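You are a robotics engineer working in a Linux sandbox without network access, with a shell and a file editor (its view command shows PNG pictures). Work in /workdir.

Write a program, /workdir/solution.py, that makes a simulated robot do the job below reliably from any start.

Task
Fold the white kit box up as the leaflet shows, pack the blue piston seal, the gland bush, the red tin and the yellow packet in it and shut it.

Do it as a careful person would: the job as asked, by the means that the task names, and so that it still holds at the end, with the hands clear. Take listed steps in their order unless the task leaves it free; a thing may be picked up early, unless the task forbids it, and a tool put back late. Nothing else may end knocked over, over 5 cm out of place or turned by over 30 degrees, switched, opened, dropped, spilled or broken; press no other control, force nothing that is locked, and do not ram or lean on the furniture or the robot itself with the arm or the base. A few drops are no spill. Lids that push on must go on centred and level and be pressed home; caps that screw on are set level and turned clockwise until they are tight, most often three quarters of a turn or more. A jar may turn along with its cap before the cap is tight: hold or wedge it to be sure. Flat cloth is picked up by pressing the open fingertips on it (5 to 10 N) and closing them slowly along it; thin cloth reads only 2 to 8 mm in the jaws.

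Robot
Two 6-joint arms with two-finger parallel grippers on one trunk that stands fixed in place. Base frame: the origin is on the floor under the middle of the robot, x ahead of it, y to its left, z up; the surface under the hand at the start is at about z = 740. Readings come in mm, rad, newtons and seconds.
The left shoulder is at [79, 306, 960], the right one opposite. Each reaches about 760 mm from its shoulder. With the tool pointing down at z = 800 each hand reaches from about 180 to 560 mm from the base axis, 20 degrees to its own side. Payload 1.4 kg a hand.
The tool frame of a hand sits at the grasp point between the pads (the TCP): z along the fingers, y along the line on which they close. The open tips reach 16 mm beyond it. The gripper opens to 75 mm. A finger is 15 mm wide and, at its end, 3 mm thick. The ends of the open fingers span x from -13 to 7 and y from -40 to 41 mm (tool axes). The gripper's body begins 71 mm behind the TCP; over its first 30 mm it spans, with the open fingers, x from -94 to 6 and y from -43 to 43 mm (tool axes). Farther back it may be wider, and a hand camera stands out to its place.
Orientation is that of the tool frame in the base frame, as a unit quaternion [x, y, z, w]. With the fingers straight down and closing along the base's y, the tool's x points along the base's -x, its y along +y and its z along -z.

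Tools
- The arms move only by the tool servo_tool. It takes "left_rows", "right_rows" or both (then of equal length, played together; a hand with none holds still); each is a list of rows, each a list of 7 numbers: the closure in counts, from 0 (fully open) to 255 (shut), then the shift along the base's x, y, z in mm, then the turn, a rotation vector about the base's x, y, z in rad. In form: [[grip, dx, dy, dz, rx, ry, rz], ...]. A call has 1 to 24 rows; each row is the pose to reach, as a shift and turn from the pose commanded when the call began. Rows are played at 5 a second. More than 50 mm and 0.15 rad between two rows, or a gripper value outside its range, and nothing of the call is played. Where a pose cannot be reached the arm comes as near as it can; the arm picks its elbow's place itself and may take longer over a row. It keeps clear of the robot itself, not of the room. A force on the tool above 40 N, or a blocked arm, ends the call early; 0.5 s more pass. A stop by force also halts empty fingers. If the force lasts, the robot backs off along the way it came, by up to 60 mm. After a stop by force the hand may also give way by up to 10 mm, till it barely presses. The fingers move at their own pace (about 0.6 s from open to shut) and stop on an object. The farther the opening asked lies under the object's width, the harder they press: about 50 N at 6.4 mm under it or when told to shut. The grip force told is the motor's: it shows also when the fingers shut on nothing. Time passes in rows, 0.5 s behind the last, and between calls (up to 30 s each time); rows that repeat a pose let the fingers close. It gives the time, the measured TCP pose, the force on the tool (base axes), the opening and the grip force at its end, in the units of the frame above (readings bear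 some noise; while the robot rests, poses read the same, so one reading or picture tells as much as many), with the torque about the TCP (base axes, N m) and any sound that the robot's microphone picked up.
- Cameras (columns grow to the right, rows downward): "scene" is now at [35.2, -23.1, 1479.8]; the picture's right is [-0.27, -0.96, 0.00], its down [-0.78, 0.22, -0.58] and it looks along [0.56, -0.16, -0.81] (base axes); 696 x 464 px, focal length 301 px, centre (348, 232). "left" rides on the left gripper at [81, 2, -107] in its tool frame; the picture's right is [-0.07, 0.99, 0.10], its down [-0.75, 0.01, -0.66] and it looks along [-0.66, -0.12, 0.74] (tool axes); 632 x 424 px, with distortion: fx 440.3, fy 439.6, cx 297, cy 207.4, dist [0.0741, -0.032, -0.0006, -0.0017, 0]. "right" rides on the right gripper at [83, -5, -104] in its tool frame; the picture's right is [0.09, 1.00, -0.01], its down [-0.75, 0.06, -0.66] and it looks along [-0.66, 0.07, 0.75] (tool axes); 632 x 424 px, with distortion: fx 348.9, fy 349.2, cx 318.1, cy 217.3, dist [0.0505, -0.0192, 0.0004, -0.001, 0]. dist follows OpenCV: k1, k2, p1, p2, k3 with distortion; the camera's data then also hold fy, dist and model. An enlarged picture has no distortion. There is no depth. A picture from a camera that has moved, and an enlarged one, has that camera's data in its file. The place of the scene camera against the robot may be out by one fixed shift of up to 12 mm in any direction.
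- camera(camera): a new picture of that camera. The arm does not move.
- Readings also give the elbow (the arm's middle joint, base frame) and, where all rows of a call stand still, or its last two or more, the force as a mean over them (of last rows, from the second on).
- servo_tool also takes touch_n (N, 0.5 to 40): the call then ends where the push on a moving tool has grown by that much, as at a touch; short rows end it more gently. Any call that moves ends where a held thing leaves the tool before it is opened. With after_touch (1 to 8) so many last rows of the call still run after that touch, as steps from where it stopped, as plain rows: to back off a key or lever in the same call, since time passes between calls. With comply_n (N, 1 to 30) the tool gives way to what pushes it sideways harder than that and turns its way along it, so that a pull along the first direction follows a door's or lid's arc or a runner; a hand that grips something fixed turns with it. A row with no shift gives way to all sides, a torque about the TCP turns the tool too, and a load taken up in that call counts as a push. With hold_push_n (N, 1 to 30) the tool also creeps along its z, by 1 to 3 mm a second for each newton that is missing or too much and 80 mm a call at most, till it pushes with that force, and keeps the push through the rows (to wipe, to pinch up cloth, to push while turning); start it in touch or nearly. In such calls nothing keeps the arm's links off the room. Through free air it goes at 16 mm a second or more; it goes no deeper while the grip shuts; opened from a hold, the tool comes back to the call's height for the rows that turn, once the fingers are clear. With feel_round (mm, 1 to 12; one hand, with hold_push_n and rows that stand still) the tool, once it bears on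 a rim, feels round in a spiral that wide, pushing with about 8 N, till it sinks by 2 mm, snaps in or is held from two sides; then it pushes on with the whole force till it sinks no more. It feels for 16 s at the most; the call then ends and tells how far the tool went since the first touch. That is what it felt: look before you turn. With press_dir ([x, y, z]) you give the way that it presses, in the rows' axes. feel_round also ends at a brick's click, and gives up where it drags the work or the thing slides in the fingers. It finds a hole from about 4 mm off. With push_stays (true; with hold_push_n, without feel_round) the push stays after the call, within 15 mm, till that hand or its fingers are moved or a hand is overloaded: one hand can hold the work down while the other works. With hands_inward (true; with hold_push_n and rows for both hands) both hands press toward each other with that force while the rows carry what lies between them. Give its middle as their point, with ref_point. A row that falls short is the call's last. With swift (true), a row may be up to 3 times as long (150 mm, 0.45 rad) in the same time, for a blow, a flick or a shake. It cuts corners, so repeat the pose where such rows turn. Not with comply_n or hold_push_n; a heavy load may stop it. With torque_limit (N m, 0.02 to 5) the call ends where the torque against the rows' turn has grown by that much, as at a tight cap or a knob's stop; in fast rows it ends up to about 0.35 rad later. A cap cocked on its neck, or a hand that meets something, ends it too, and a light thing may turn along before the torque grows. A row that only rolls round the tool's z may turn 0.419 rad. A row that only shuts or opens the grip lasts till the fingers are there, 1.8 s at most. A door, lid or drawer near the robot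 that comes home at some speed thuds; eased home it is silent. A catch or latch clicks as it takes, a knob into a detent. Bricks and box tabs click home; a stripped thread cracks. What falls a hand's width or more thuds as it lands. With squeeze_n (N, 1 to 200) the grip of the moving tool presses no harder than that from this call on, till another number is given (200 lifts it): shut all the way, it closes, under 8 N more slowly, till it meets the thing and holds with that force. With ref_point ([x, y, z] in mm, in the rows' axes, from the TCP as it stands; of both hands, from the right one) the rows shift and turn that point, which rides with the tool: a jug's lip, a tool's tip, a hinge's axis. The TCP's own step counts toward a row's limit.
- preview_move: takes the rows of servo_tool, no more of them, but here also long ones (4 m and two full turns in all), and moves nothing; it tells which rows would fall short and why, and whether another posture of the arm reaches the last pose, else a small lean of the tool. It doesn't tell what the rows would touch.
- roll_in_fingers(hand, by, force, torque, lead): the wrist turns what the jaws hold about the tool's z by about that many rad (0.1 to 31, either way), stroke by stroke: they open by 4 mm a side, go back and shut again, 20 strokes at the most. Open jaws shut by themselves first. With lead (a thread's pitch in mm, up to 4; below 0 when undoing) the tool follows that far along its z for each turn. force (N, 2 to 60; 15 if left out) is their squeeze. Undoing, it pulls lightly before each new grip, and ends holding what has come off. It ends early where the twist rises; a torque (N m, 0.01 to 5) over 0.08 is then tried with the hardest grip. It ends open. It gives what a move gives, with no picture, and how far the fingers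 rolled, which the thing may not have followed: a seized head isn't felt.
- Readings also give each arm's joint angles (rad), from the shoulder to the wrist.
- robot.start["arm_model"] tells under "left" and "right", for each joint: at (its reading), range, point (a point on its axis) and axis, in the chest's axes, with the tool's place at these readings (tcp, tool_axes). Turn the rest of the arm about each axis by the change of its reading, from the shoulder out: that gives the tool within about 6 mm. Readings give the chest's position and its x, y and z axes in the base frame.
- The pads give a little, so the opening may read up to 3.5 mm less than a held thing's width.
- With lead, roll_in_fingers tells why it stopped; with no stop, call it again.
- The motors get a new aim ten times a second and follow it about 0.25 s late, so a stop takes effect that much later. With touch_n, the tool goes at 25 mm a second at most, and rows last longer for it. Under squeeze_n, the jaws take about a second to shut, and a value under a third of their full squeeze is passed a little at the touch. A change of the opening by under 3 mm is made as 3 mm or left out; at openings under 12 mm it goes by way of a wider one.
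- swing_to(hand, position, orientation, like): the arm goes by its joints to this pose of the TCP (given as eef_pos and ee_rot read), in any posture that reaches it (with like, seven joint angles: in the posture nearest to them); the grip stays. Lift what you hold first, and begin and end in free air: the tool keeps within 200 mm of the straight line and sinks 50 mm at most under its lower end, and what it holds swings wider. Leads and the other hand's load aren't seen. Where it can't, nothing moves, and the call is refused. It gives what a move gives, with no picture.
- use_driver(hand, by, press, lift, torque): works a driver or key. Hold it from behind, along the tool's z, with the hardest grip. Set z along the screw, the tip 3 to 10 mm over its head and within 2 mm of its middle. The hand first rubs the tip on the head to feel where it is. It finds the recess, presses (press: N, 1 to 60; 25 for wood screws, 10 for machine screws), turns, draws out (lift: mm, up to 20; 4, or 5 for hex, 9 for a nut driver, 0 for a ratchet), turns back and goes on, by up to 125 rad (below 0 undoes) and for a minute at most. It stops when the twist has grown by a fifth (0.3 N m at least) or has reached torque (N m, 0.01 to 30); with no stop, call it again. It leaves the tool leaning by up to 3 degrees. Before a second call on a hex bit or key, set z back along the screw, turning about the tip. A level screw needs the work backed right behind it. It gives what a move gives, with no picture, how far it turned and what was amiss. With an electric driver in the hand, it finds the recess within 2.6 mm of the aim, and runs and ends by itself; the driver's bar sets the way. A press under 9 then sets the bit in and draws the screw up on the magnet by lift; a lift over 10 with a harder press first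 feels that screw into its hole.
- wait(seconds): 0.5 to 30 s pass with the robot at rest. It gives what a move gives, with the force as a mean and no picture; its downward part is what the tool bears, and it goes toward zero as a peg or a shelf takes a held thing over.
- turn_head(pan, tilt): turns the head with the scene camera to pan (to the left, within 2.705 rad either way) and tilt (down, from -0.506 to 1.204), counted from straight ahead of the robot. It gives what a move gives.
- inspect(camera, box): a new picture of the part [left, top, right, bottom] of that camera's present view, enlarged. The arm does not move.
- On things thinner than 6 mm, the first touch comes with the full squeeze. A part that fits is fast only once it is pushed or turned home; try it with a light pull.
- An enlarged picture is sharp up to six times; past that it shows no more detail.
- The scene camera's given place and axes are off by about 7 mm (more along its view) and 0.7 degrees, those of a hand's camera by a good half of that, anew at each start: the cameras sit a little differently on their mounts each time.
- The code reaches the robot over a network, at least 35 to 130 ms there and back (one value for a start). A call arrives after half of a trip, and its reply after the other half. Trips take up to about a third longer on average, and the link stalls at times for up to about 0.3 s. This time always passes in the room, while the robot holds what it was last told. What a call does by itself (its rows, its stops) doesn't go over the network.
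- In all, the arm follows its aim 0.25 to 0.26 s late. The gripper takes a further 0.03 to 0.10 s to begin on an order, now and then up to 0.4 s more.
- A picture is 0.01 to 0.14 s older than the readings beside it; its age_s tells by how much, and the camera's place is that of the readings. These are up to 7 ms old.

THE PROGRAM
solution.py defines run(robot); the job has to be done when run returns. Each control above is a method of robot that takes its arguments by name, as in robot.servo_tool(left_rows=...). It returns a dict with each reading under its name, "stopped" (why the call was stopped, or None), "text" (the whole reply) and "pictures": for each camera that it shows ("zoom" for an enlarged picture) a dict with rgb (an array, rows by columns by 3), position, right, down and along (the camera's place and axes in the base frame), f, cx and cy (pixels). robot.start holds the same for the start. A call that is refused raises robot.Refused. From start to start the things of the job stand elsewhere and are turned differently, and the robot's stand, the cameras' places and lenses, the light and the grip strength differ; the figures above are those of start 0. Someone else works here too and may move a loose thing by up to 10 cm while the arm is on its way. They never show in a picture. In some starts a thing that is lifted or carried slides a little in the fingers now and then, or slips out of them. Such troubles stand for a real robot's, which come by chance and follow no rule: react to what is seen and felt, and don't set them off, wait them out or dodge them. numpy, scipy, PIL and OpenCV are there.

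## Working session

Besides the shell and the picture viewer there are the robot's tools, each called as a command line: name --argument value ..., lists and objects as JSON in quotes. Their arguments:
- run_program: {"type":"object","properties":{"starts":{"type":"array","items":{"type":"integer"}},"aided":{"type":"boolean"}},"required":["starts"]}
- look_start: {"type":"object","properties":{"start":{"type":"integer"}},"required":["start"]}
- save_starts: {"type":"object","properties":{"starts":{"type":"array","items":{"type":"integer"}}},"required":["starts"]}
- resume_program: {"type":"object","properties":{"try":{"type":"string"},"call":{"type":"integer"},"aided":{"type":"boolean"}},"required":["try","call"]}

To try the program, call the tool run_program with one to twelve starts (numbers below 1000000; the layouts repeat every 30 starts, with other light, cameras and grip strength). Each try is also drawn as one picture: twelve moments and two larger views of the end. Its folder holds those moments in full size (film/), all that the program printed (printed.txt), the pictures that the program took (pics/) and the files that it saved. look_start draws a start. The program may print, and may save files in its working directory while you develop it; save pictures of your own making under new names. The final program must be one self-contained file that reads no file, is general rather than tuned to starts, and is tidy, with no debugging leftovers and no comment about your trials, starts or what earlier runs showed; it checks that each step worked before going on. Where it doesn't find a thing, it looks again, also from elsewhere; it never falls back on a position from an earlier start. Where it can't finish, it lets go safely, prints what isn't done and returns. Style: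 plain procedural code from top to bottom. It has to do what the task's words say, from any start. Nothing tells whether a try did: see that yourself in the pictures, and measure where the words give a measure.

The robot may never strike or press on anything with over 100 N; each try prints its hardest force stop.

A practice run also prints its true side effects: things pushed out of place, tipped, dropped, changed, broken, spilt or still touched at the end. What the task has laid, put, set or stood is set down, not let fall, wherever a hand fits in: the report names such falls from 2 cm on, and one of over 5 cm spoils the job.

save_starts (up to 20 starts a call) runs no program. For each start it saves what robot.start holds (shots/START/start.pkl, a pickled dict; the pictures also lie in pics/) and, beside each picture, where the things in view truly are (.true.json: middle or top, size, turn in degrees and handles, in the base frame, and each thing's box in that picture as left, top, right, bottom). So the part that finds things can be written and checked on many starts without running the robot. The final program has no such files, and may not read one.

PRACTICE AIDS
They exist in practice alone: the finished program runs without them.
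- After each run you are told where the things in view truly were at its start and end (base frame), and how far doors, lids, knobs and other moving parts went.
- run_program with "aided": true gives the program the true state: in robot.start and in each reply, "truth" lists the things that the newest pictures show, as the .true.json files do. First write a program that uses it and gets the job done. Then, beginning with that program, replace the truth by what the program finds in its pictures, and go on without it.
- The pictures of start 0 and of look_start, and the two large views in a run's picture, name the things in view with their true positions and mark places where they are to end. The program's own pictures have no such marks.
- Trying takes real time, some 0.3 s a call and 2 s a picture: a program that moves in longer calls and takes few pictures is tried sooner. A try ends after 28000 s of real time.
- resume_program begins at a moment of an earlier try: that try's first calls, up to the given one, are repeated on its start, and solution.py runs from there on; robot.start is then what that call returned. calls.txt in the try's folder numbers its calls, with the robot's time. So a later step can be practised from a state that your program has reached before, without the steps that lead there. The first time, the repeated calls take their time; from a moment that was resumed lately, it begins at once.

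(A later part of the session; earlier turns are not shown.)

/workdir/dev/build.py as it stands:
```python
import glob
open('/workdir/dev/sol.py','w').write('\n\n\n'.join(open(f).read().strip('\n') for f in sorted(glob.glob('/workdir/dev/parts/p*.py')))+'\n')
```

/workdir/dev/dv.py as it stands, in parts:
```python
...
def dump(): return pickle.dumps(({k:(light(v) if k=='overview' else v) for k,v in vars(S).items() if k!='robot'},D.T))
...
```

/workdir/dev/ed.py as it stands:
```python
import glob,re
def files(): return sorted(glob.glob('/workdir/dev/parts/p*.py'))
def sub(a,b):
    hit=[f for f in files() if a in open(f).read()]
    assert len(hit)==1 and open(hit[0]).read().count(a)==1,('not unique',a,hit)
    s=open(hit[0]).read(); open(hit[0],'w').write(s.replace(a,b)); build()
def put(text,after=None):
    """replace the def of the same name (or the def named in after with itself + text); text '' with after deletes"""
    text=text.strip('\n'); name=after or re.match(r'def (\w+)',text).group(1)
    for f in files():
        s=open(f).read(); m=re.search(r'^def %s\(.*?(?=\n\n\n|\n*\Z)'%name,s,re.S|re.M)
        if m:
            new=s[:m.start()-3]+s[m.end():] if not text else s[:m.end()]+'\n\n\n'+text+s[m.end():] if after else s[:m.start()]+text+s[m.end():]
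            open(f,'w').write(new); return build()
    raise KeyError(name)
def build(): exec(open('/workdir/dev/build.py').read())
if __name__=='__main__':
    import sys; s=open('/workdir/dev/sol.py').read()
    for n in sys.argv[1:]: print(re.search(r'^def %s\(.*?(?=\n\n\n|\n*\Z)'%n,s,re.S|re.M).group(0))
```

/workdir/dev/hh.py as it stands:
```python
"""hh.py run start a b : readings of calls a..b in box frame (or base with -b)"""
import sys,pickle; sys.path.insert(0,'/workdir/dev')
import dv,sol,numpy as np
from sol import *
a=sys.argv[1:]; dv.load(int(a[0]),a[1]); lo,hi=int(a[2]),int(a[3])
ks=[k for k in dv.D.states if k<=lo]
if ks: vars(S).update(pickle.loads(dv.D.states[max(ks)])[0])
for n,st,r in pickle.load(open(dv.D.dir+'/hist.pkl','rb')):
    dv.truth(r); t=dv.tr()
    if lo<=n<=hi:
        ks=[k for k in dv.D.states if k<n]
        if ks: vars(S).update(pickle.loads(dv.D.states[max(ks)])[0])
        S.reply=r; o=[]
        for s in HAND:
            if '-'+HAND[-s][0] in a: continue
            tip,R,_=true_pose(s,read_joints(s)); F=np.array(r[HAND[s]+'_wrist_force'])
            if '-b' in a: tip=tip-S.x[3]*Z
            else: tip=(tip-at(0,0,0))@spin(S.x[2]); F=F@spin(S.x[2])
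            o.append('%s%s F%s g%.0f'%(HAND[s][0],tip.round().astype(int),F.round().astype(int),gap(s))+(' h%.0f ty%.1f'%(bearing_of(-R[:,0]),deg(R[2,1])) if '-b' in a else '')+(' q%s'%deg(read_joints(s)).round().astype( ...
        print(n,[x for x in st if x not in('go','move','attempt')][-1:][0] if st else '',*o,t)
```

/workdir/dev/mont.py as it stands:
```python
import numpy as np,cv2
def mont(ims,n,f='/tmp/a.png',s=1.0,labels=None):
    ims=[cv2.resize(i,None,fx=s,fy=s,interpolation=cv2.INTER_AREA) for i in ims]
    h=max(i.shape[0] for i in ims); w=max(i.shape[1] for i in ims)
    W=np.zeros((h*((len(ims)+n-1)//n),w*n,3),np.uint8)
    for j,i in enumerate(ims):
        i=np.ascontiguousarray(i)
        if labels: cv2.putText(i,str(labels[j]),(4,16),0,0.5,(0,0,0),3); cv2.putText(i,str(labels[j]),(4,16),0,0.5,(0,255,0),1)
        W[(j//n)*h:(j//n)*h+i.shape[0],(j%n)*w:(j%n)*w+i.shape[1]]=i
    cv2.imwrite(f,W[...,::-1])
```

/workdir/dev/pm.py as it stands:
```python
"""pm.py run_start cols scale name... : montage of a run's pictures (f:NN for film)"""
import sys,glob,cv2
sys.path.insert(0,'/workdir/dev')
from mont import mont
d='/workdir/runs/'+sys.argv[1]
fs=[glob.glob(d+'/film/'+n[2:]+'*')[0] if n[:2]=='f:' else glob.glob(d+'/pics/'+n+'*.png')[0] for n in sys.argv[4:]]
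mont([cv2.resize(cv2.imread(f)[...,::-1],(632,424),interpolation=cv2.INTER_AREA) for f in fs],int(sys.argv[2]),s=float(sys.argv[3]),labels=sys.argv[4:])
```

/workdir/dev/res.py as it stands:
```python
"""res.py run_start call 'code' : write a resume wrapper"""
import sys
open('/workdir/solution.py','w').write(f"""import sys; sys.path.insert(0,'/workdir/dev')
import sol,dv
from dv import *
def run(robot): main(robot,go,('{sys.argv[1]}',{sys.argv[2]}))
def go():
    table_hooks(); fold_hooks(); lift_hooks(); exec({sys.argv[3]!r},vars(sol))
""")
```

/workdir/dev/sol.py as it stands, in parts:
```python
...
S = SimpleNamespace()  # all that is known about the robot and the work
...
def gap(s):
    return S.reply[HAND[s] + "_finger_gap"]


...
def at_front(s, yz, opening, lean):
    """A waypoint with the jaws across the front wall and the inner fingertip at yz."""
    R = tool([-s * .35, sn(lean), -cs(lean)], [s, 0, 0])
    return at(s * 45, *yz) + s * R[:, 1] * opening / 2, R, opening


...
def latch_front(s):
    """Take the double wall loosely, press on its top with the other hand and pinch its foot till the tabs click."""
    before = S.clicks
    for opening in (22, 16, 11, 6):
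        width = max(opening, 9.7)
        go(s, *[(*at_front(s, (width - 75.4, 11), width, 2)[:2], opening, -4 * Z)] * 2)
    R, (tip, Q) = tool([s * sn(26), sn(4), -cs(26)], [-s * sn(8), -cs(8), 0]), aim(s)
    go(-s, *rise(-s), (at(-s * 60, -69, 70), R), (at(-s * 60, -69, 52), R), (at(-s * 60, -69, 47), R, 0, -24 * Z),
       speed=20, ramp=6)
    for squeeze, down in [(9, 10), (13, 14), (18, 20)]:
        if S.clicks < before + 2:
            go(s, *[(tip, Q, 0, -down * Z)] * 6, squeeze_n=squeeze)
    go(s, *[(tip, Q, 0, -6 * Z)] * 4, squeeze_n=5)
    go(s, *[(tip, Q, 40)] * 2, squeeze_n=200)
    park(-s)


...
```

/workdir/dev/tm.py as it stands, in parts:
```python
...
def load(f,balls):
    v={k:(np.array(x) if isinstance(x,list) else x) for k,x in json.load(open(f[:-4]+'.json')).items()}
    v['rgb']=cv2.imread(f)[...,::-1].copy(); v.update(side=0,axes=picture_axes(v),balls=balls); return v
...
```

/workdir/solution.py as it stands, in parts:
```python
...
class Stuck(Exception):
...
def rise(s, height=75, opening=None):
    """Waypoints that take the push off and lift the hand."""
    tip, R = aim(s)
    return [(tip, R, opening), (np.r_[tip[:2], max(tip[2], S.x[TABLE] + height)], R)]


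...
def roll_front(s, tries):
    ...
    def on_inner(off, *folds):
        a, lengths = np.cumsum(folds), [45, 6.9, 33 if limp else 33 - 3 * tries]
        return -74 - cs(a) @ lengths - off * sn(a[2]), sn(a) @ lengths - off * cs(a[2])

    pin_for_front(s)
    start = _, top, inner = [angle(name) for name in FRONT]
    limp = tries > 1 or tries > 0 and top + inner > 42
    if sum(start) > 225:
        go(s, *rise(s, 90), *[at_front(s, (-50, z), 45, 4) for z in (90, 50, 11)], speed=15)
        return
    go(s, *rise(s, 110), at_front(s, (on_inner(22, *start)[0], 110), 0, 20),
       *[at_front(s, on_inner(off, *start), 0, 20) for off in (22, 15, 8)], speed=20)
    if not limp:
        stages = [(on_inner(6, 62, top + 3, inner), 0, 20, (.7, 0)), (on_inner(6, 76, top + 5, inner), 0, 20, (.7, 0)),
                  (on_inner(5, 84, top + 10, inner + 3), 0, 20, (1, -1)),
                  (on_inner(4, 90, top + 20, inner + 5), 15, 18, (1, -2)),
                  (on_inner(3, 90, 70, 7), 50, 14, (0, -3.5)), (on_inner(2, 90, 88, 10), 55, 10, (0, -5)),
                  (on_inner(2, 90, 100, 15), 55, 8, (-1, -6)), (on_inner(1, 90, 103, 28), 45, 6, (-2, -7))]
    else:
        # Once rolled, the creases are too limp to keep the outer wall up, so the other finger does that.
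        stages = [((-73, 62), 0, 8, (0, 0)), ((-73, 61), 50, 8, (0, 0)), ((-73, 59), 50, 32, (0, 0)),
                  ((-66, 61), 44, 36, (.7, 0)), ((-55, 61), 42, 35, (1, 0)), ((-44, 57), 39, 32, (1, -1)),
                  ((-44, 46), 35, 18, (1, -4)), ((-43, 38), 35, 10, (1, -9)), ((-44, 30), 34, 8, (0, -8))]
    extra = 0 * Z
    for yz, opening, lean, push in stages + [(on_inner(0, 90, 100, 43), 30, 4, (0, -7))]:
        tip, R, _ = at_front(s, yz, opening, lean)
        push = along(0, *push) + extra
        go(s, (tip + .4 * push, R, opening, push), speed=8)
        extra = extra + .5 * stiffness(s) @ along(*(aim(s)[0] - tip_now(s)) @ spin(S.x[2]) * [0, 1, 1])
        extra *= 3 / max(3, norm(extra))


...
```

```bash
cd /workdir && timeout 100 python3 dev/hh.py 133 213 490 620 | cut -c1-170; echo; timeout 100 python3 dev/hh.py 132 199 435 457 | cut -c1-170; ls runs/133_start213/pics/*.png | xargs -n1 basename | sort -n | tail -24 | tr '\n' ' '
```

```text
490 roll_front l[-46 -56  34] F[-1 -1  3] g54 r[ 8 21 -2] F[-1  3 26] g0 [439, -115, -101, 0] RF90 F89 T89
492 roll_front l[-45 -61  26] F[-1  0  4] g54 r[ 8 21 -2] F[ 1  3 27] g0 [439, -115, -100, 0] F87 T98 I18
494 roll_front l[-45 -69  14] F[-1  0  4] g45 r[ 8 21 -2] F[-1  3 27] g0 [439, -115, -100, 0] I45
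496 roll_front l[-47 -59  10] F[-1 -2  3] g30 r[ 8 21 -2] F[ 0  2 25] g0 [439, -115, -100, 0] I51
498 latch_front l[-46 -61   9] F[-1 -2  3] g22 r[ 8 21 -2] F[ 0  2 26] g0 [439, -115, -100, 0] T96 I62
500 latch_front l[-45 -64   9] F[1 1 5] g20 r[ 8 21 -2] F[ 1  3 25] g0 [439, -115, -100, 0] T92 I69
502 latch_front l[-46 -65   9] F[-1 -2  5] g17 r[ 8 21 -2] F[ 0  2 26] g0 [439, -115, -100, 0] T80 I88
504 latch_front l[-45 -65  10] F[1 0 6] g16 r[ 8 21 -2] F[ 0  2 25] g0 [439, -115, -100, 0] I89
506 latch_front l[-45 -67  10] F[ 0 -1  4] g13 r[ 66 -75  45] F[ 1  1 27] g0 [439, -116, -100, 0] F89 T72 I100
508 latch_front l[-46 -67   9] F[0 2 8] g13 r[ 66 -76  45] F[ 0  1 28] g0 [439, -116, -100, 0] 
510 latch_front l[-46 -67   9] F[ 1  1 12] g13 r[ 66 -76  45] F[ 0 -1 27] g0 [439, -116, -100, 0] 
512 latch_front l[-47 -68   9] F[ 0  1 19] g13 r[ 66 -76  45] F[ 1  1 28] g0 [439, -116, -100, 0] 
514 latch_front l[-45 -67   8] F[-1  0  4] g13 r[ 66 -76  45] F[ 1  0 28] g0 [439, -116, -100, 0] I102
516 latch_front l[-46 -73   8] F[0 1 0] g40 r[ 66 -76  45] F[ 1  0 26] g0 [439, -116, -100, 0] 
518 park l[-46 -73   8] F[ 0  0 -2] g40 r[190 -20  99] F[ 0 -3  0] g75 [439, -115, -100, 0] 
520 look_at_front l[-46 -73   8] F[ 0  0 -1] g60 r[190 -20 100] F[ 0 -2 -1] g75 [439, -115, -100, 0] 
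522 leave_front l[-137 -117   79] F[ 0 -1  0] g74 r[190 -20 100] F[ 0 -2  0] g75 [439, -115, -100, 0] 
528 hold l[-137 -118   79] F[0 2 0] g74 r[ 8 22 -2] F[ 0  5 27] g0 [439, -115, -100, 0] 
531 roll_front l[-48 -94  11] F[ 1 -2  2] g45 r[ 9 22 -2] F[ 1  4 26] g0 [439, -115, -100, 0] LF78 F6 T64 I60
533 look_at_front l[-44 -83   5] F[-1 -2  1] g65 r[ 9 21 -2] F[ 0  4 26] g0 [439, -115, -100, 0] L88 F22 T54
535 leave_front l[-136 -115   78] F[ 1  4 -1] g75 r[ 9 21 -2] F[ 0  4 25] g0 [439, -115, -100, 0] 
541 roll_front l[-47 -98  49] F[-1 -2  0] g0 r[ 9 22 -2] F[ 0  4 26] g0 [439, -115, -100, 0] 
543 roll_front l[-46 -73  62] F[-2 -3 -1] g0 r[ 9 22 -2] F[ 1  4 27] g0 [439, -115, -100, 0] F25
545 roll_front l[-47 -98  57] F[1 0 1] g50 r[ 9 22 -2] F[ 0  4 26] g0 [439, -115, -100, 0] 
547 roll_front l[-46 -93  47] F[ 2  2 -2] g50 r[ 9 22 -2] F[ 0  4 26] g0 [439, -115, -100, 0] 
549 roll_front l[-48 -91  46] F[-1 -3  4] g45 r[ 9 22 -2] F[-1  4 25] g0 [439, -115, -100, 0] T65
551 roll_front l[-46 -87  41] F[-2 -6  4] g42 r[ 9 22 -2] F[ 1  4 26] g0 [439, -115, -100, 0] L89 LF89 F17 T78 I64
553 roll_front l[-45 -52  49] F[-2 -3  1] g39 r[ 9 22 -2] F[ 1  4 26] g0 [439, -115, -100, 0] LF106 RF107 F27 T73 I72
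555 roll_front l[-44 -49  37] F[ 0 -2  2] g35 r[ 9 22 -2] F[ 1  4 26] g0 [439, -115, -100, 0] LF100 RF101 F25 I80
557 roll_front l[-48 -56  17] F[-1 -2  1] g35 r[ 9 22 -2] F[ 2  4 26] g0 [439, -115, -100, 0] LF94 RF94 F20 T83 I94
559 roll_front l[-50 -62  16] F[ 0 -1  2] g35 r[ 9 22 -2] F[ 1  3 26] g0 [439, -115, -100, 0] LF92 RF92 F14
561 roll_front l[-51 -64   9] F[-3 -3  4] g32 r[ 9 22 -2] F[ 0  3 26] g0 [439, -115, -100, 0] LF90 F12 T87 I98
563 latch_front l[-49 -65   7] F[-1 -3  4] g22 r[ 9 22 -2] F[ 0  4 26] g0 [439, -115, -100, 0] 
565 latch_front l[-48 -68   7] F[2 3 4] g16 r[ 9 22 -2] F[ 0  4 26] g0 [439, -115, -100, 0] L87 F14
567 latch_front l[-47 -69   7] F[2 3 2] g10 r[ 9 22 -2] F[ 1  5 26] g0 [439, -115, -100, 0] 
569 latch_front l[-47 -68   7] F[0 1 0] g6 r[ 9 22 -2] F[ 0  4 26] g0 [439, -115, -100, 0] F17 I96
571 latch_front l[-47 -69   7] F[-1  1  1] g6 r[ 67 -76  41] F[ 1 -1 26] g0 [439, -115, -100, 0] R92 F19
573 latch_front l[-48 -69   7] F[2 1 6] g3 r[ 67 -78  40] F[-1  0 25] g0 [439, -115, -100, 2] B-2
575 latch_front l[-48 -70   5] F[-1 -1  9] g3 r[ 67 -78  40] F[-2  0 25] g0 [438, -115, -100, 2] 
577 latch_front l[-49 -71   5] F[ 1  1 15] g2 r[ 67 -78  40] F[ 0 -1 24] g0 [438, -115, -100, 2] 
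579 latch_front l[-47 -70   6] F[0 2 4] g3 r[ 67 -79  40] F[-1 -1 25] g0 [438, -115, -100, 2] 
581 latch_front l[-46 -64   9] F[0 2 0] g40 r[ 67 -79  40] F[ 0  0 24] g0 [432, -108, -95, 0] 
583 park l[-46 -66   9] F[1 0 1] g40 r[191 -20 100] F[ 0 -3  0] g75 [431, -107, -95, 0] B0
585 look_at_front l[-45 -67  11] F[0 1 0] g60 r[191 -20 100] F[ 0 -2 -1] g75 [421, -105, -94, 0] L84
587 leave_front l[-137 -117   79] F[ 1  0 -1] g75 r[191 -20 100] F[-1 -1  0] g75 [420, -104, -94, 0] L74 R90 F24 T54 I60
595 let_go l[-136 -116  119] F[ 0 -1 -1] g75 r[191 -20 100] F[ 1 -2  0] g75 [420, -104, -94, 0] 
597 let_go l[-136 -116  119] F[0 0 0] g75 r[191 -20 100] F[ 1 -3 -1] g75 [420, -104, -94, 0] 
598 let_go l[-135 -114  121] F[0 0 0] g75 r[191 -20 100] F[ 0 -2  0] g75 [420, -104, -94, 0] 
600 let_go l[-135 -114  121] F[ 0 -1 -1] g75 r[192 -20 140] F[ 0  0 -1] g75 [420, -104, -94, 0] 
602 let_go l[-135 -114  121] F[-1  0 -1] g75 r[192 -20 140] F[ 1  0 -3] g75 [420, -104, -94, 0] 
603 let_go l[-135 -114  121] F[-1  0  0] g75 r[192 -20 141] F[ 0  0 -2] g75 [420, -104, -94, 0] 
605 clear_view l[-454 -273  208] F[ 1 -2 -2] g75 r[ 364 -102  208] F[-1 -1 -1] g75 [420, -104, -94, 0] 
607 clear_view l[-585 -341  219] F[ 2 -1 -2] g75 r[ 436 -137  220] F[-2 -2 -2] g75 [420, -104, -94, 0] 
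610 let_go l[-584 -340  260] F[ 0 -1 -2] g75 r[ 437 -137  220] F[-1 -1 -2] g75 [420, -104, -94, 0] 
612 let_go l[-584 -340  260] F[ 0 -1 -2] g75 r[ 437 -137  220] F[-2 -1 -1] g75 [420, -104, -94, 0] 
613 let_go l[-584 -340  262] F[ 0  0 -1] g75 r[ 437 -137  220] F[-2 -2  0] g75 [420, -104, -94, 0] 
615 let_go l[-585 -340  262] F[ 0 -1 -1] g75 r[ 436 -137  258] F[-3 -3 -2] g75 [420, -104, -94, 0] 
617 let_go l[-585 -340  262] F[ 2  1 -2] g75 r[ 436 -137  259] F[-1 -2 -1] g75 [420, -104, -94, 0] 
618 let_go l[-585 -340  262] F[0 0 0] g75 r[ 436 -137  259] F[-1 -1 -1] g75 [420, -104, -94, 0] 
620 clear_view l[-584 -341  219] F[-1  1  2] g75 r[ 437 -137  218] F[1 1 2] g75 [420, -104, -94, 0] 

435 roll_front l[-47 -72  13] F[-1 -2  5] g45 r[ 9 19 -1] F[ 0  2 27] g0 [410, -132, -103, 0] I53
437 roll_front l[-49 -61   8] F[-2 -2  3] g30 r[ 9 19 -1] F[ 0  3 27] g0 [410, -132, -103, 0] I55
439 latch_front l[-49 -62   8] F[-1 -2  3] g24 r[ 9 19 -1] F[ 0  2 25] g0 [410, -132, -102, 0] I63
441 latch_front l[-48 -65   9] F[0 0 6] g19 r[ 9 19 -1] F[-1  3 27] g0 [410, -132, -102, 0] T82 I84
443 latch_front l[-49 -69   8] F[ 1 -1  0] g11 r[ 3 23  7] F[0 0 0] g0 [410, -132, -103, 0] T70 I108
445 latch_front l[-48 -71   8] F[1 3 0] g11 r[ 8 18 -1] F[-1  2 25] g0 [410, -132, -103, 0] 
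447 latch_front l[-48 -70   8] F[0 1 2] g10 r[ 8 18 -1] F[ 0  2 25] g0 [410, -132, -102, 0] 
449 latch_front l[-49 -72   8] F[ 1  1 -1] g9 r[ 66 -76  44] F[-1  0 27] g0 [408, -131, -102, 2] T75 I105
451 latch_front l[-49 -73   6] F[0 2 6] g9 r[ 66 -76  44] F[-1 -1 26] g0 [408, -131, -102, 1] T81 I100
453 latch_front l[-49 -73   7] F[-1  0  4] g9 r[ 66 -76  44] F[ 0 -1 26] g0 [408, -131, -102, 1] 
455 latch_front l[-47 -75   7] F[ 0  0 -1] g40 r[ 66 -74  43] F[-1  0 26] g0 [408, -131, -102, 0] T85 I94
457 park l[-47 -75   7] F[ 0  0 -1] g40 r[190 -20 100] F[ 0 -3  0] g75 [408, -131, -102, 0] 
466_zoom.png 468_left.png 471_zoom.png 499_zoom.png 500_left.png 503_zoom.png 515_zoom.png 516_left.png 565_zoom.png 566_left.png 567_zoom.png 568_left.png 571_zoom.png 578_zoom.png 579_left.png 580_zoom.png 581_left.png 632_zoom.png 633_left.png 634_zoom.png 635_left.png 636_zoom.png 637_left.png 653_zoom.png 
```

```bash
cd /workdir && python3 dev/pm.py 133_start213 3 1 565_ 566_ 567_ 579_ 633_ 653_; cat > /tmp/la.py <<'E'
import sys,pickle,glob,os; sys.path.insert(0,'/workdir/dev')
import numpy as np
for d in sorted(sum([glob.glob('/workdir/runs/%s_start*'%a) for a in sys.argv[1:]],[])):
    if not os.path.exists(d+'/hist.pkl'): continue
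    H=[(n,r) for n,st,r in pickle.load(open(d+'/hist.pkl','rb')) if 'latch_front' in st and 'park' not in st]
    L=open(d+'/log.txt').read().split('\n')
    ck={int(l.split()[1]):'*'*l.count('click') for l in L if l.startswith('NOTE') and 'click' in l}
    print(d[14:],' '.join('%d/%d%s%s'%(r['left_finger_gap']+.5,r['left_gripper_force']+.5,'s' if r['stopped'] else '',ck.get(n,'')) for n,r in H if r['left_finger_gap']<30)[:130])
E
timeout 200 python3 /tmp/la.py 127 128 133
```

```text
127_start184 23/11 20/45 16/46 16/42 9/35 9/35 9/16** 10/7
127_start185 24/13 19/22 13/0s 11/2 9/29 9/27 9/27** 9/27
127_start187 24/15 16/0s 16/0s 16/0 9/13 9/33 9/33** 9/32
127_start188 23/8 17/8 11/2s** 11/2 9/36 9/33 9/33
127_start189 24/16 18/15 11/2s 11/3 9/25 9/23 9/23** 9/23
127_start190 24/11 18/16 11/0s 11/0 9/26 9/24 9/24** 9/24
127_start191 24/13 16/7s 16/6 11/0s 11/1 9/30 9/28 9/29 9/28 9/28 9/28
127_start192 24/18 15/9s 15/9 9/5s 10/6 9/28 9/26** 9/8
127_start193 23/12 16/0s 16/0 11/4 9/42 9/40 9/40 9/40 9/40 9/40
127_start194 23/12 16/0s 16/0 11/1 9/24 9/23 9/23 9/23 9/22** 9/22
127_start195 24/12 16/0s 16/1 11/1 9/32 9/31 9/31 9/31** 9/31
127_start197 24/18 15/7s 15/6 11/0s 11/0 9/33** 9/32 9/32
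128_start150 24/11 21/27 18/38 11/27 9/20 9/20** 9/19
128_start154 24/11 17/5 13/0s 11/3 9/26 9/25 9/25** 9/25
128_start180 18/26s 22/1 16/12s 15/10 12/2s 9/51s 9/50 9/21 9/22** 9/7
128_start184 23/10 17/17 11/0s 11/0 9/27 9/25 9/12** 9/6
133_start207 24/21 16/0s 16/0 11/1 9/37 9/36 9/36 9/36 9/36 9/36
133_start208 23/11 17/13 11/0s 11/1 9/24 9/23 9/12** 9/7
133_start209 23/11 17/13 11/3s 11/2 9/31 9/30 9/13** 9/6
133_start211 23/8 19/26 11/1s 11/1 10/31 9/25 9/26 9/26** 9/26
133_start212 24/12 17/11 9/48s 9/48 9/24 9/24** 9/8
133_start213 22/10 21/27 17/39 16/37 13/50 13/11 13/10 13/19 13/7 22/0 16/0 10/0 7/0 7/0 3/11 3/12 3/19 3/7
133_start215 23/12 17/15 11/0s** 11/1 9/36 9/33 9/33
133_start217 23/12 19/32 9/46s 9/47 9/33 9/32 9/11** 9/6
133_start218 24/15 16/0s 16/0 11/2 9/26 9/24 9/11** 9/8
133_start221 23/13 14/12s 16/9 11/2s 11/2 9/41 9/39 9/39 9/39 9/39 9/39
133_start229 24/12 17/6 13/0s 11/3 9/27 9/25 9/25 9/25** 9/25
133_start259 24/22 16/0s 16/0 11/1 9/35 9/33 9/12 9/12** 9/6
```

View /tmp/a.png

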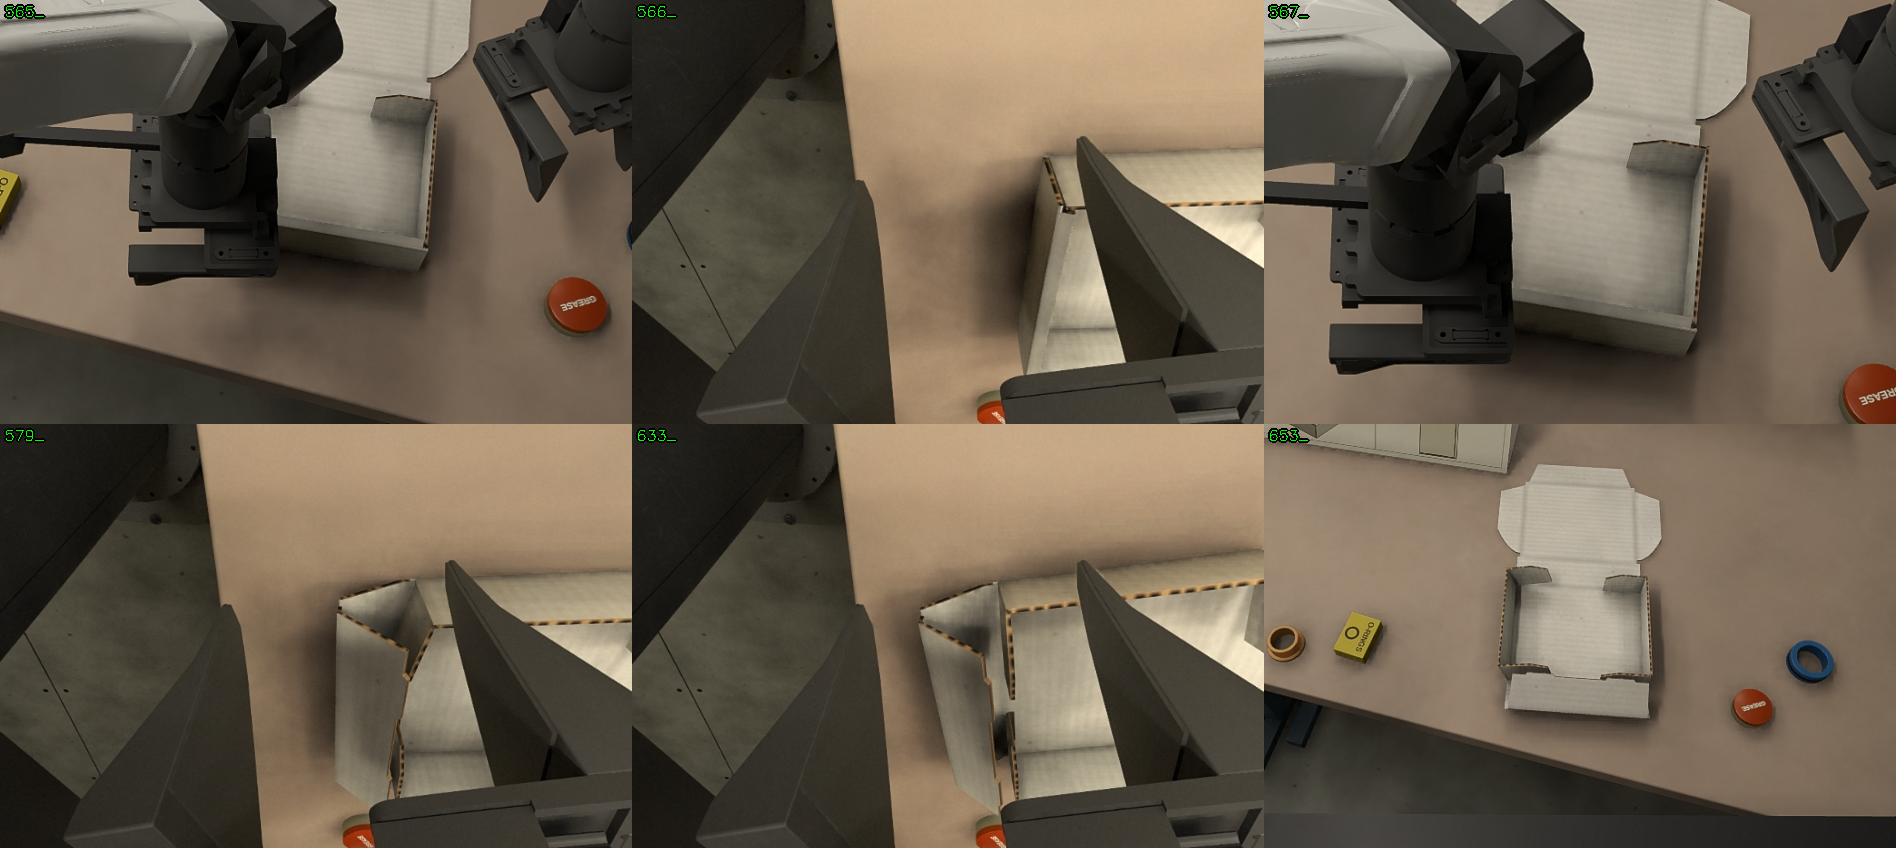

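```bash
cd /workdir/dev && cat > /tmp/e.py <<'E'
from ed import *
sub("""    for opening in (22, 16, 11, 6):
        width = max(opening, 9.7)
        go(s, *[(*at_front(s, (width - 75.4, 11), width, 2)[:2], opening, -4 * Z)] * 2)
""","""    for opening in (22, 16, 11, 6) + (17, 6) * 5:  # tabs that stick on the floor come free while the grip is loose
        width = max(opening, 9.7)
        go(s, *[(*at_front(s, (width - 75.4, 11), width, 2)[:2], opening, -4 * Z)] * 2)
        if opening == 6 and gap(s) < 11.5:
            break
""")
E
PYTHONPATH=. python3 /tmp/e.py && cd .. && python3 dev/ed.py look fit_box; python3 - <<'E'
import pickle
for r in ['133_start213','127_start184','128_start150']:
    H=pickle.load(open(f'/workdir/runs/{r}/hist.pkl','rb')); n=[k for k,st,_ in H if 'latch_front' in st][0]
    print(r,n,[k for k in pickle.load(open(f'/workdir/runs/{r}/states.pkl','rb')) if abs(k-n)<45])
E
python3 dev/res.py 133_start213 496 'latch_front(-1)'
```

```text
def look(*changed, hands=()):
    """See how the box lies now, and tell whether the hands could stay where they were for that.

    For each fold that may have moved much, changed holds its name and its lowest and highest angle.
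    """
    rocks = {S.x[ROCK], .88 * S.x[ROCK]}
    if fit_box(changed, hands, rocks, 24, 12, 4) or fit_box(changed, hands, rocks, 128, 32, 8):
        return True
    let_go()
    clear_view(-1, 1)
    if not fit_box(changed, (), {k * angle("back") * (angle("back") > 10) for k in (0, .88, 1)}, 160, 48, 8):
        raise Stuck("the box is not to be seen")
    return False
def fit_box(changed, hands, rocks, shift, turn, step):
    """Seek the box near where it was, standing or rocked back, and tell whether the pictures bear it out."""
    spread, start, fits = np.r_[6, 6, 3, np.zeros(len(S.x) - 3)], S.x.copy(), []
    spread[ROCK:SCENE.start] = abs(start[ROCK:SCENE.start]) > 10
    for name, low, high in changed:
        start[FOLD[name]], spread[FOLD[name]] = (low + high) / 2, min(5, (high - low) / 8)
    P = edge_points(start, S.overview["position"])[0][(EDGES[:, 2] < 150) | (start[FOLD["back"]] > 10)]
    views = [take(0, np.vstack([P + d * (shift + 5) for d in np.vstack([np.eye(3), -np.eye(3)])]))]
    views += [take(s) for s in hands]
    for rock in rocks:
        start[ROCK], start[FOLD["back"]], spread[ROCK] = rock, rock or start[FOLD["back"]], rock > 0
        x = seek_pose(views, start, shift, turn, step)
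        for reaches in [(6, 4, 3), (2.5, 2, 2)]:
            for fold in changed:
                x = seek_angle(views, x, *fold)
            x, _, share = refine(views, x, np.diag(spread ** 2), reaches, play=2)
        fits.append((share, x))
    share, x = max(fits, key=lambda fit: fit[0])
    x[UPRIGHT] = np.minimum(x[UPRIGHT], 93)
    if share > .5:
        S.x = x
    return share > .5
133_start213 498 [461, 464, 476, 526, 529, 539]
127_start184 650 [610, 613, 628, 674]
128_start150 569 [529, 532, 547, 591]
```

resume_program --try "133_start213" --call 496 --aided true

```text
start 213: the program crashed; ended at 420 s after 0 calls; force stops 0; side effects: sk box is still touched; sk box front is still touched; sk box inner is still touched; picture: runs/134_start213/film.png
truly, at the start (base frame, mm): white kit box middle [428.0, -78.0, 732.0], turned -111.0 degrees; blue piston seal middle [380.0, -400.0, 739.0], turned 100.0 degrees; white kit box inside top [429.0, -78.0, 733.0], turned -111.0 degrees; gland bush middle [646.0, 59.0, 740.0], turned -36.0 degrees; red tin middle [365.0, -248.0, 739.0], turned 91.0 degrees; yellow packet middle [439.0, 130.0, 739.0], turned -179.0 degrees; white kit box right front ear middle [296.0, -144.0, 732.0], turned to -0.0 degrees (shut 90.0, open 0.0); white kit box right side middle [388.0, -179.0, 732.0], turned to 0.0 degrees (shut 90.0, open 0.0); white kit box front wall middle [337.0, -43.0, 732.0], turned to -0.0 degrees (shut 90.0, open 0.0); white kit box wall top middle [313.0, -33.0, 732.0], turned to -0.0 degrees (shut 90.0, open 0.0); white kit box inner wall middle [289.0, -24.0, 732.0], turned to -0.0 degrees (shut 90.0, open 0.0); white kit box right back ear middle [478.0, -214.0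, 732.0], turned to 0.0 degrees (shut 90.0, open 0.0); white kit box back wall middle [518.0, -112.0, 732.0], turned to -0.0 degrees (shut 90.0, open 0.0); white kit box left front ear middle [374.0, 60.0, 732.0], turned to -0.0 degrees (shut 90.0, open 0.0); white kit box left side middle [467.0, 24.0, 732.0], turned to 0.0 degrees (shut 90.0, open 0.0); white kit box right lid wing middle [570.0, -239.0, 732.0], turned to 0.0 degrees (shut 90.0, open 0.0)
truly, at the end (base frame, mm): white kit box middle [439.0, -115.0, 732.0], turned -100.0 degrees; blue piston seal middle [380.0, -400.0, 739.0], turned 100.0 degrees; white kit box inside top [441.0, -116.0, 733.0], turned -100.0 degrees; gland bush middle [405.0, 279.0, 740.0], turned -32.0 degrees; red tin middle [317.0, -314.0, 739.0], turned 106.0 degrees; white kit box inner wall middle [383.0, -105.0, 758.0], turned to 51.0 degrees (shut 90.0, open 0.0); white kit box front wall middle [366.0, -102.0, 755.0], turned to 88.3 degrees (shut 90.0, open 0.0); white kit box wall top middle [368.0, -102.0, 777.0], turned to 97.5 degrees (shut 90.0, open 0.0); white kit box right back ear middle [498.0, -188.0, 754.0], turned to 89.6 degrees (shut 90.0, open 0.0); white kit box back wall middle [534.0, -133.0, 732.0], turned to 0.0 degrees (shut 90.0, open 0.0); white kit box left side middle [455.0, -31.0, 755.0], turned to 91.3 degrees (shut 90.0, open 0.0); white kit box right side middle [423.0, -200.0, 755.0], turned to 90.2 degrees (shut 90.0, open 0.0); white kit box left back ear middle [520.0, -69.0, 754.0], turned to 89.9 degrees (shut 90.0, open 0.0); white kit box lid middle [624.0, -150.0, 732.0], turned to -0.0 degrees (shut 90.0, open 0.0); white kit box right lid wing middle [609.0, -248.0, 732.0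], turned to 0.0 degrees (shut 90.0, open 0.0); white kit box left lid wing middle [645.0, -53.0, 732.0], turned to 0.0 degrees (shut 90.0, open 0.0)
truly, parts that move: white kit box right front ear turns from 90 (shut) to 0 (open) degrees: -0 at the start, -78.3 to 172 on the way, 89.5 at the end; white kit box right side turns from 90 (shut) to 0 (open) degrees: 0 at the start, 0 to 160.8 on the way, 90.2 at the end; white kit box front wall turns from 90 (shut) to 0 (open) degrees: -0 at the start, -0 to 90.5 on the way, 88.3 at the end; white kit box wall top turns from 90 (shut) to 0 (open) degrees: -0 at the start, -0 to 97.9 on the way, 97.5 at the end; white kit box inner wall turns from 90 (shut) to 0 (open) degrees: -0 at the start, -3.3 to 51 on the way, 51 at the end; white kit box right back ear turns from 90 (shut) to 0 (open) degrees: 0 at the start, -78.2 to 172 on the way, 89.6 at the end; white kit box back wall turns from 90 (shut) to 0 (open) degrees: -0 at the start, -0 to -0 on the way, 0 at the end; white kit box left front ear turns from 90 (shut) to 0 (open) degrees: -0 at the start, -78.9 to 172 on the way, 89.6 at the end
Traceback (most recent call last):
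  File "solution.py", line 4, in run
    def run(robot): main(robot,go,('133_start213',496))
                    ~~~~^^^^^^^^^^^^^^^^^^^^^^^^^^^^^^^
  File "/workdir/dev/dv.py", line 58, in main
    D.n=state[1]; s,D.T=pickle.loads(pickle.load(open(f'/workdir/runs/{state[0]}/states.pkl','rb'))[state[1]]); vars(S).update(s); S.robot=R
                                     ~~~~~~~~~~~~~~~~~~~~~~~~~~~~~~~~~~~~~~~~~~~~~~~~~~~~~~~~~~~~~~^^^^^^^^^^
KeyError: 496
```

```bash
cd /workdir; python3 dev/ed.py latch_front | head -9; python3 dev/res.py 133_start213 476 'lock_front(-1)'
```

```text
def latch_front(s):
    """Take the double wall loosely, press on its top with the other hand and pinch its foot till the tabs click."""
    before = S.clicks
    for opening in (22, 16, 11, 6) + (17, 6) * 5:  # tabs that stick on the floor come free while the grip is loose
        width = max(opening, 9.7)
        go(s, *[(*at_front(s, (width - 75.4, 11), width, 2)[:2], opening, -4 * Z)] * 2)
        if opening == 6 and gap(s) < 11.5:
            break
    R, (tip, Q) = tool([s * sn(26), sn(4), -cs(26)], [-s * sn(8), -cs(8), 0]), aim(s)
```

resume_program --try "133_start213" --call 476 --aided true

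```text
start 213: the program ran to its end; ended at 438 s after 43 calls; force stops 0; side effects: none; picture: runs/135_start213/film.png
truly, at the start (base frame, mm): white kit box middle [428.0, -78.0, 732.0], turned -111.0 degrees; blue piston seal middle [380.0, -400.0, 739.0], turned 100.0 degrees; white kit box inside top [429.0, -78.0, 733.0], turned -111.0 degrees; gland bush middle [646.0, 59.0, 740.0], turned -36.0 degrees; red tin middle [365.0, -248.0, 739.0], turned 91.0 degrees; yellow packet middle [439.0, 130.0, 739.0], turned -179.0 degrees; white kit box right front ear middle [296.0, -144.0, 732.0], turned to -0.0 degrees (shut 90.0, open 0.0); white kit box right side middle [388.0, -179.0, 732.0], turned to 0.0 degrees (shut 90.0, open 0.0); white kit box front wall middle [337.0, -43.0, 732.0], turned to -0.0 degrees (shut 90.0, open 0.0); white kit box wall top middle [313.0, -33.0, 732.0], turned to -0.0 degrees (shut 90.0, open 0.0); white kit box inner wall middle [289.0, -24.0, 732.0], turned to -0.0 degrees (shut 90.0, open 0.0); white kit box right back ear middle [478.0, -214.0, 732.0], turned to 0.0 degrees (shut 90.0, open 0.0); white kit box back wall middle [518.0, -112.0, 732.0], turned to -0.0 degrees (shut 90.0, open 0.0); white kit box left front ear middle [374.0, 60.0, 732.0], turned to -0.0 degrees (shut 90.0, open 0.0); white kit box left side middle [467.0, 24.0, 732.0], turned to 0.0 degrees (shut 90.0, open 0.0); white kit box right lid wing middle [570.0, -239.0, 732.0], turned to 0.0 degrees (shut 90.0, open 0.0)
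truly, at the end (base frame, mm): white kit box middle [439.0, -115.0, 732.0], turned -100.0 degrees; blue piston seal middle [380.0, -400.0, 739.0], turned 100.0 degrees; white kit box inside top [440.0, -115.0, 733.0], turned -100.0 degrees; gland bush middle [405.0, 279.0, 740.0], turned -32.0 degrees; red tin middle [317.0, -314.0, 739.0], turned 106.0 degrees; yellow packet middle [412.0, 183.0, 739.0], turned 162.0 degrees; white kit box left front ear middle [379.0, -46.0, 754.0], turned to 89.6 degrees (shut 90.0, open 0.0); white kit box left side middle [454.0, -30.0, 755.0], turned to 91.3 degrees (shut 90.0, open 0.0); white kit box wall top middle [369.0, -102.0, 777.0], turned to 85.7 degrees (shut 90.0, open 0.0); white kit box inner wall middle [372.0, -103.0, 755.0], turned to 93.4 degrees (shut 90.0, open 0.0); white kit box front wall middle [365.0, -102.0, 755.0], turned to 89.4 degrees (shut 90.0, open 0.0); white kit box right side middle [423.0, -200.0, 755.0], turned to 90.1 degrees (shut 90.0, open 0.0); white kit box right front ear middle [358.0, -159.0, 754.0], turned to 89.6 degrees (shut 90.0, open 0.0); white kit box left back ear middle [519.0, -68.0, 754.0], turned to 89.8 degrees (shut 90.0, open 0.0); white kit box right back ear middle [497.0, -188.0, 754.0], turned to 89.6 degrees (shut 90.0, open 0.0); white kit box back wall middle [534.0, -133.0, 732.0], turned to -0.2 degrees (shut 90.0, open 0.0)
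truly, parts that move: white kit box right front ear turns from 90 (shut) to 0 (open) degrees: -0 at the start, -78.3 to 172 on the way, 89.6 at the end; white kit box right side turns from 90 (shut) to 0 (open) degrees: 0 at the start, 0 to 160.8 on the way, 90.1 at the end; white kit box front wall turns from 90 (shut) to 0 (open) degrees: -0 at the start, -0 to 90.5 on the way, 89.4 at the end; white kit box wall top turns from 90 (shut) to 0 (open) degrees: -0 at the start, -0 to 97.9 on the way, 85.7 at the end; white kit box inner wall turns from 90 (shut) to 0 (open) degrees: -0 at the start, -3.3 to 108.8 on the way, 93.4 at the end; white kit box right back ear turns from 90 (shut) to 0 (open) degrees: 0 at the start, -78.2 to 172 on the way, 89.6 at the end; white kit box back wall turns from 90 (shut) to 0 (open) degrees: -0 at the start, -1 to -0 on the way, -0.2 at the end; white kit box left front ear turns from 90 (shut) to 0 (open) degrees: -0 at the start, -78.9 to 172 on the way, 89.6 at the end
```

```bash
cd /workdir && cp dev/good_129.py solution.py; cut -c1-150 runs/135_start213/log.txt; timeout 100 python3 /tmp/la.py 135; timeout 100 python3 dev/hh.py 135 213 496 514 -l | cut -c1-120
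```

```text
496 roll_front t418 [439, -115, -100, 0] L91 R90 LF90 RF90 LB90 RB90 F88 T97 I54 | l e[-2  3 -8] F[ 0 -2 -2] g30
NOTE 508 heard: click, click
519 look t438 0.74 [-1.8 -4.2 -1.6] F90/89
519 end real52 t438 [439, -115, -100, 0] T86 I93
135_start213 23/6 19/22 12/11 10/29 9/23 9/24** 9/23
496 roll_front l[-47 -58   7] F[-1 -1  4] g30 [439, -115, -100, 0] I54
498 latch_front l[-47 -59   6] F[-1 -2  2] g23 [439, -115, -100, 0] I62
500 latch_front l[-46 -62   7] F[ 0 -1  5] g19 [439, -115, -100, 0] T84 I81
502 latch_front l[-46 -66   7] F[1 1 2] g12 [439, -115, -101, 0] T70 I104
504 latch_front l[-46 -67   7] F[1 3 4] g10 [439, -115, -101, 0] F90 I109
506 latch_front l[-46 -68   6] F[ 2  3 -1] g9 [439, -115, -100, 2] T77 I103
508 latch_front l[-46 -69   6] F[0 1 3] g9 [438, -115, -100, 2] T82 I99
510 latch_front l[-46 -69   6] F[-1  1  2] g9 [438, -115, -100, 2] 
512 latch_front l[-48 -73   5] F[-1  0 -1] g40 [438, -115, -100, 0] T86 I93
514 park l[-48 -73   6] F[ 0  1 -1] g40 [439, -115, -100, 0] 
```

```bash
cd /workdir && cat > dev/mk.py <<'E'
"""mk.py run_start from to 'code': replay recorded replies offline and store the program's state at call `to`"""
import sys,pickle; sys.path.insert(0,'/workdir/dev')
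import sol
from sol import S
d='/workdir/runs/'+sys.argv[1]; a,b=int(sys.argv[2]),int(sys.argv[3])
st=pickle.load(open(d+'/states.pkl','rb')); s,T=pickle.loads(st[a]); vars(S).update(s)
H={n:r for n,_,r in pickle.load(open(d+'/hist.pkl','rb'))}
class Done(BaseException): pass
class R:
    n=a; Refused=KeyError
    def preview_move(self,**k):
        if self.n>=b: raise Done
        self.n+=1; return dict(text='')
    def servo_tool(self,**k):
        self.n+=1; return dict(H[self.n],text='')
S.robot=R()
try: exec(sys.argv[4],vars(sol))
except Done: pass
print(S.robot.n); st[b]=pickle.dumps(({k:v for k,v in vars(S).items() if k in s},T)); pickle.dump(st,open(d+'/states.pkl','wb'))
E
python3 dev/mk.py 133_start213 476 504 'lock_front(-1)' && python3 dev/res.py 133_start213 504 'import inspect; exec(inspect.getsource(latch_front).replace("(22, 16, 11, 6) + ","")); latch_front(-1)'; grep -n "latch_front" dev/dv.py | head -3
```

```text
504
```

resume_program --try "133_start213" --call 504 --aided true

```text
start 213: the program ran to its end; ended at 440 s after 14 calls; force stops 0; side effects: the hand isn't clear of sk box; picture: runs/136_start213/film.png
truly, at the start (base frame, mm): white kit box middle [428.0, -78.0, 732.0], turned -111.0 degrees; blue piston seal middle [380.0, -400.0, 739.0], turned 100.0 degrees; white kit box inside top [429.0, -78.0, 733.0], turned -111.0 degrees; gland bush middle [646.0, 59.0, 740.0], turned -36.0 degrees; red tin middle [365.0, -248.0, 739.0], turned 91.0 degrees; yellow packet middle [439.0, 130.0, 739.0], turned -179.0 degrees; white kit box right front ear middle [296.0, -144.0, 732.0], turned to -0.0 degrees (shut 90.0, open 0.0); white kit box right side middle [388.0, -179.0, 732.0], turned to 0.0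 degrees (shut 90.0, open 0.0); white kit box front wall middle [337.0, -43.0, 732.0], turned to -0.0 degrees (shut 90.0, open 0.0); white kit box wall top middle [313.0, -33.0, 732.0], turned to -0.0 degrees (shut 90.0, open 0.0); white kit box inner wall middle [289.0, -24.0, 732.0], turned to -0.0 degrees (shut 90.0, open 0.0); white kit box right back ear middle [478.0, -214.0, 732.0], turned to 0.0 degrees (shut 90.0, open 0.0); white kit box back wall middle [518.0, -112.0, 732.0], turned to -0.0 degrees (shut 90.0, open 0.0); white kit box left front ear middle [374.0, 60.0, 732.0], turned to -0.0 degrees (shut 90.0, open 0.0); white kit box left side middle [467.0, 24.0, 732.0], turned to 0.0 degrees (shut 90.0, open 0.0); white kit box right lid wing middle [570.0, -239.0, 732.0], turned to 0.0 degrees (shut 90.0, open 0.0)
truly, at the end (base frame, mm): white kit box middle [439.0, -115.0, 732.0], turned -100.0 degrees; blue piston seal middle [380.0, -400.0, 739.0], turned 100.0 degrees; white kit box inside top [440.0, -115.0, 733.0], turned -100.0 degrees; red tin middle [317.0, -314.0, 739.0], turned 106.0 degrees; white kit box left front ear middle [379.0, -46.0, 754.0], turned to 89.6 degrees (shut 90.0, open 0.0); white kit box front wall middle [366.0, -101.0, 755.0], turned to 89.4 degrees (shut 90.0, open 0.0); white kit box inner wall middle [373.0, -103.0, 755.0], turned to 93.1 degrees (shut 90.0, open 0.0); white kit box wall top middle [369.0, -102.0, 777.0], turned to 85.9 degrees (shut 90.0, open 0.0); white kit box left side middle [454.0, -30.0, 755.0], turned to 91.3 degrees (shut 90.0, open 0.0); white kit box right front ear middle [358.0, -159.0, 754.0], turned to 89.6 degrees (shut 90.0, open 0.0); white kit box right side middle [423.0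, -200.0, 755.0], turned to 90.2 degrees (shut 90.0, open 0.0); white kit box back wall middle [534.0, -133.0, 732.0], turned to -0.3 degrees (shut 90.0, open 0.0); white kit box right back ear middle [497.0, -188.0, 754.0], turned to 89.6 degrees (shut 90.0, open 0.0); white kit box right lid wing middle [609.0, -247.0, 732.0], turned to 0.0 degrees (shut 90.0, open 0.0); white kit box lid middle [624.0, -149.0, 732.0], turned to 0.2 degrees (shut 90.0, open 0.0); white kit box left lid wing middle [645.0, -52.0, 732.0], turned to 0.0 degrees (shut 90.0, open 0.0)
truly, parts that move: white kit box right front ear turns from 90 (shut) to 0 (open) degrees: -0 at the start, -0 to 89.6 on the way, 89.6 at the end; white kit box right side turns from 90 (shut) to 0 (open) degrees: 0 at the start, 0 to 90.2 on the way, 90.2 at the end; white kit box front wall turns from 90 (shut) to 0 (open) degrees: -0 at the start, -0 to 89.9 on the way, 89.4 at the end; white kit box wall top turns from 90 (shut) to 0 (open) degrees: -0 at the start, -0 to 97.5 on the way, 85.9 at the end; white kit box inner wall turns from 90 (shut) to 0 (open) degrees: -0 at the start, -0 to 110.3 on the way, 93.1 at the end; white kit box right back ear turns from 90 (shut) to 0 (open) degrees: 0 at the start, 0 to 89.6 on the way, 89.6 at the end; white kit box back wall turns from 90 (shut) to 0 (open) degrees: -0 at the start, -1 to -0 on the way, -0.3 at the end; white kit box left front ear turns from 90 (shut) to 0 (open) degrees: -0 at the start, -0 to 89.6 on the way, 89.6 at the end
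```

```bash
cd /workdir && cp dev/good_129.py solution.py; timeout 100 python3 /tmp/la.py 136; cd dev; cat > /tmp/e.py <<'E'
from ed import *
sub("""    go(s, *rise(s, 110), at_front(s, (on_inner(22, *start)[0], 110), 0, 20),
       *[at_front(s, on_inner(off, *start), 0, 20) for off in (22, 15, 8)], speed=20)
""","""    curled = top + inner > 95
    if curled:
        go(s, *rise(s, 110), *[at_front(s, (-64, z), 72, 34) for z in (125, 56)], at_front(s, (-62, 59), 58, 35),
           speed=12)
    else:
        go(s, *rise(s, 110), at_front(s, (on_inner(22, *start)[0], 110), 0, 20),
           *[at_front(s, on_inner(off, *start), 0, 20) for off in (22, 15, 8)], speed=20)
""")
sub("in stages + [(on_inner(0, 90, 100, 43)","in stages[3 * curled:] + [(on_inner(0, 90, 100, 43)")
E
PYTHONPATH=. python3 /tmp/e.py; cd ..; python3 dev/res.py 133_start213 539 'roll_front(-1,2); latch_front(-1)'
```

```text
136_start213 
```

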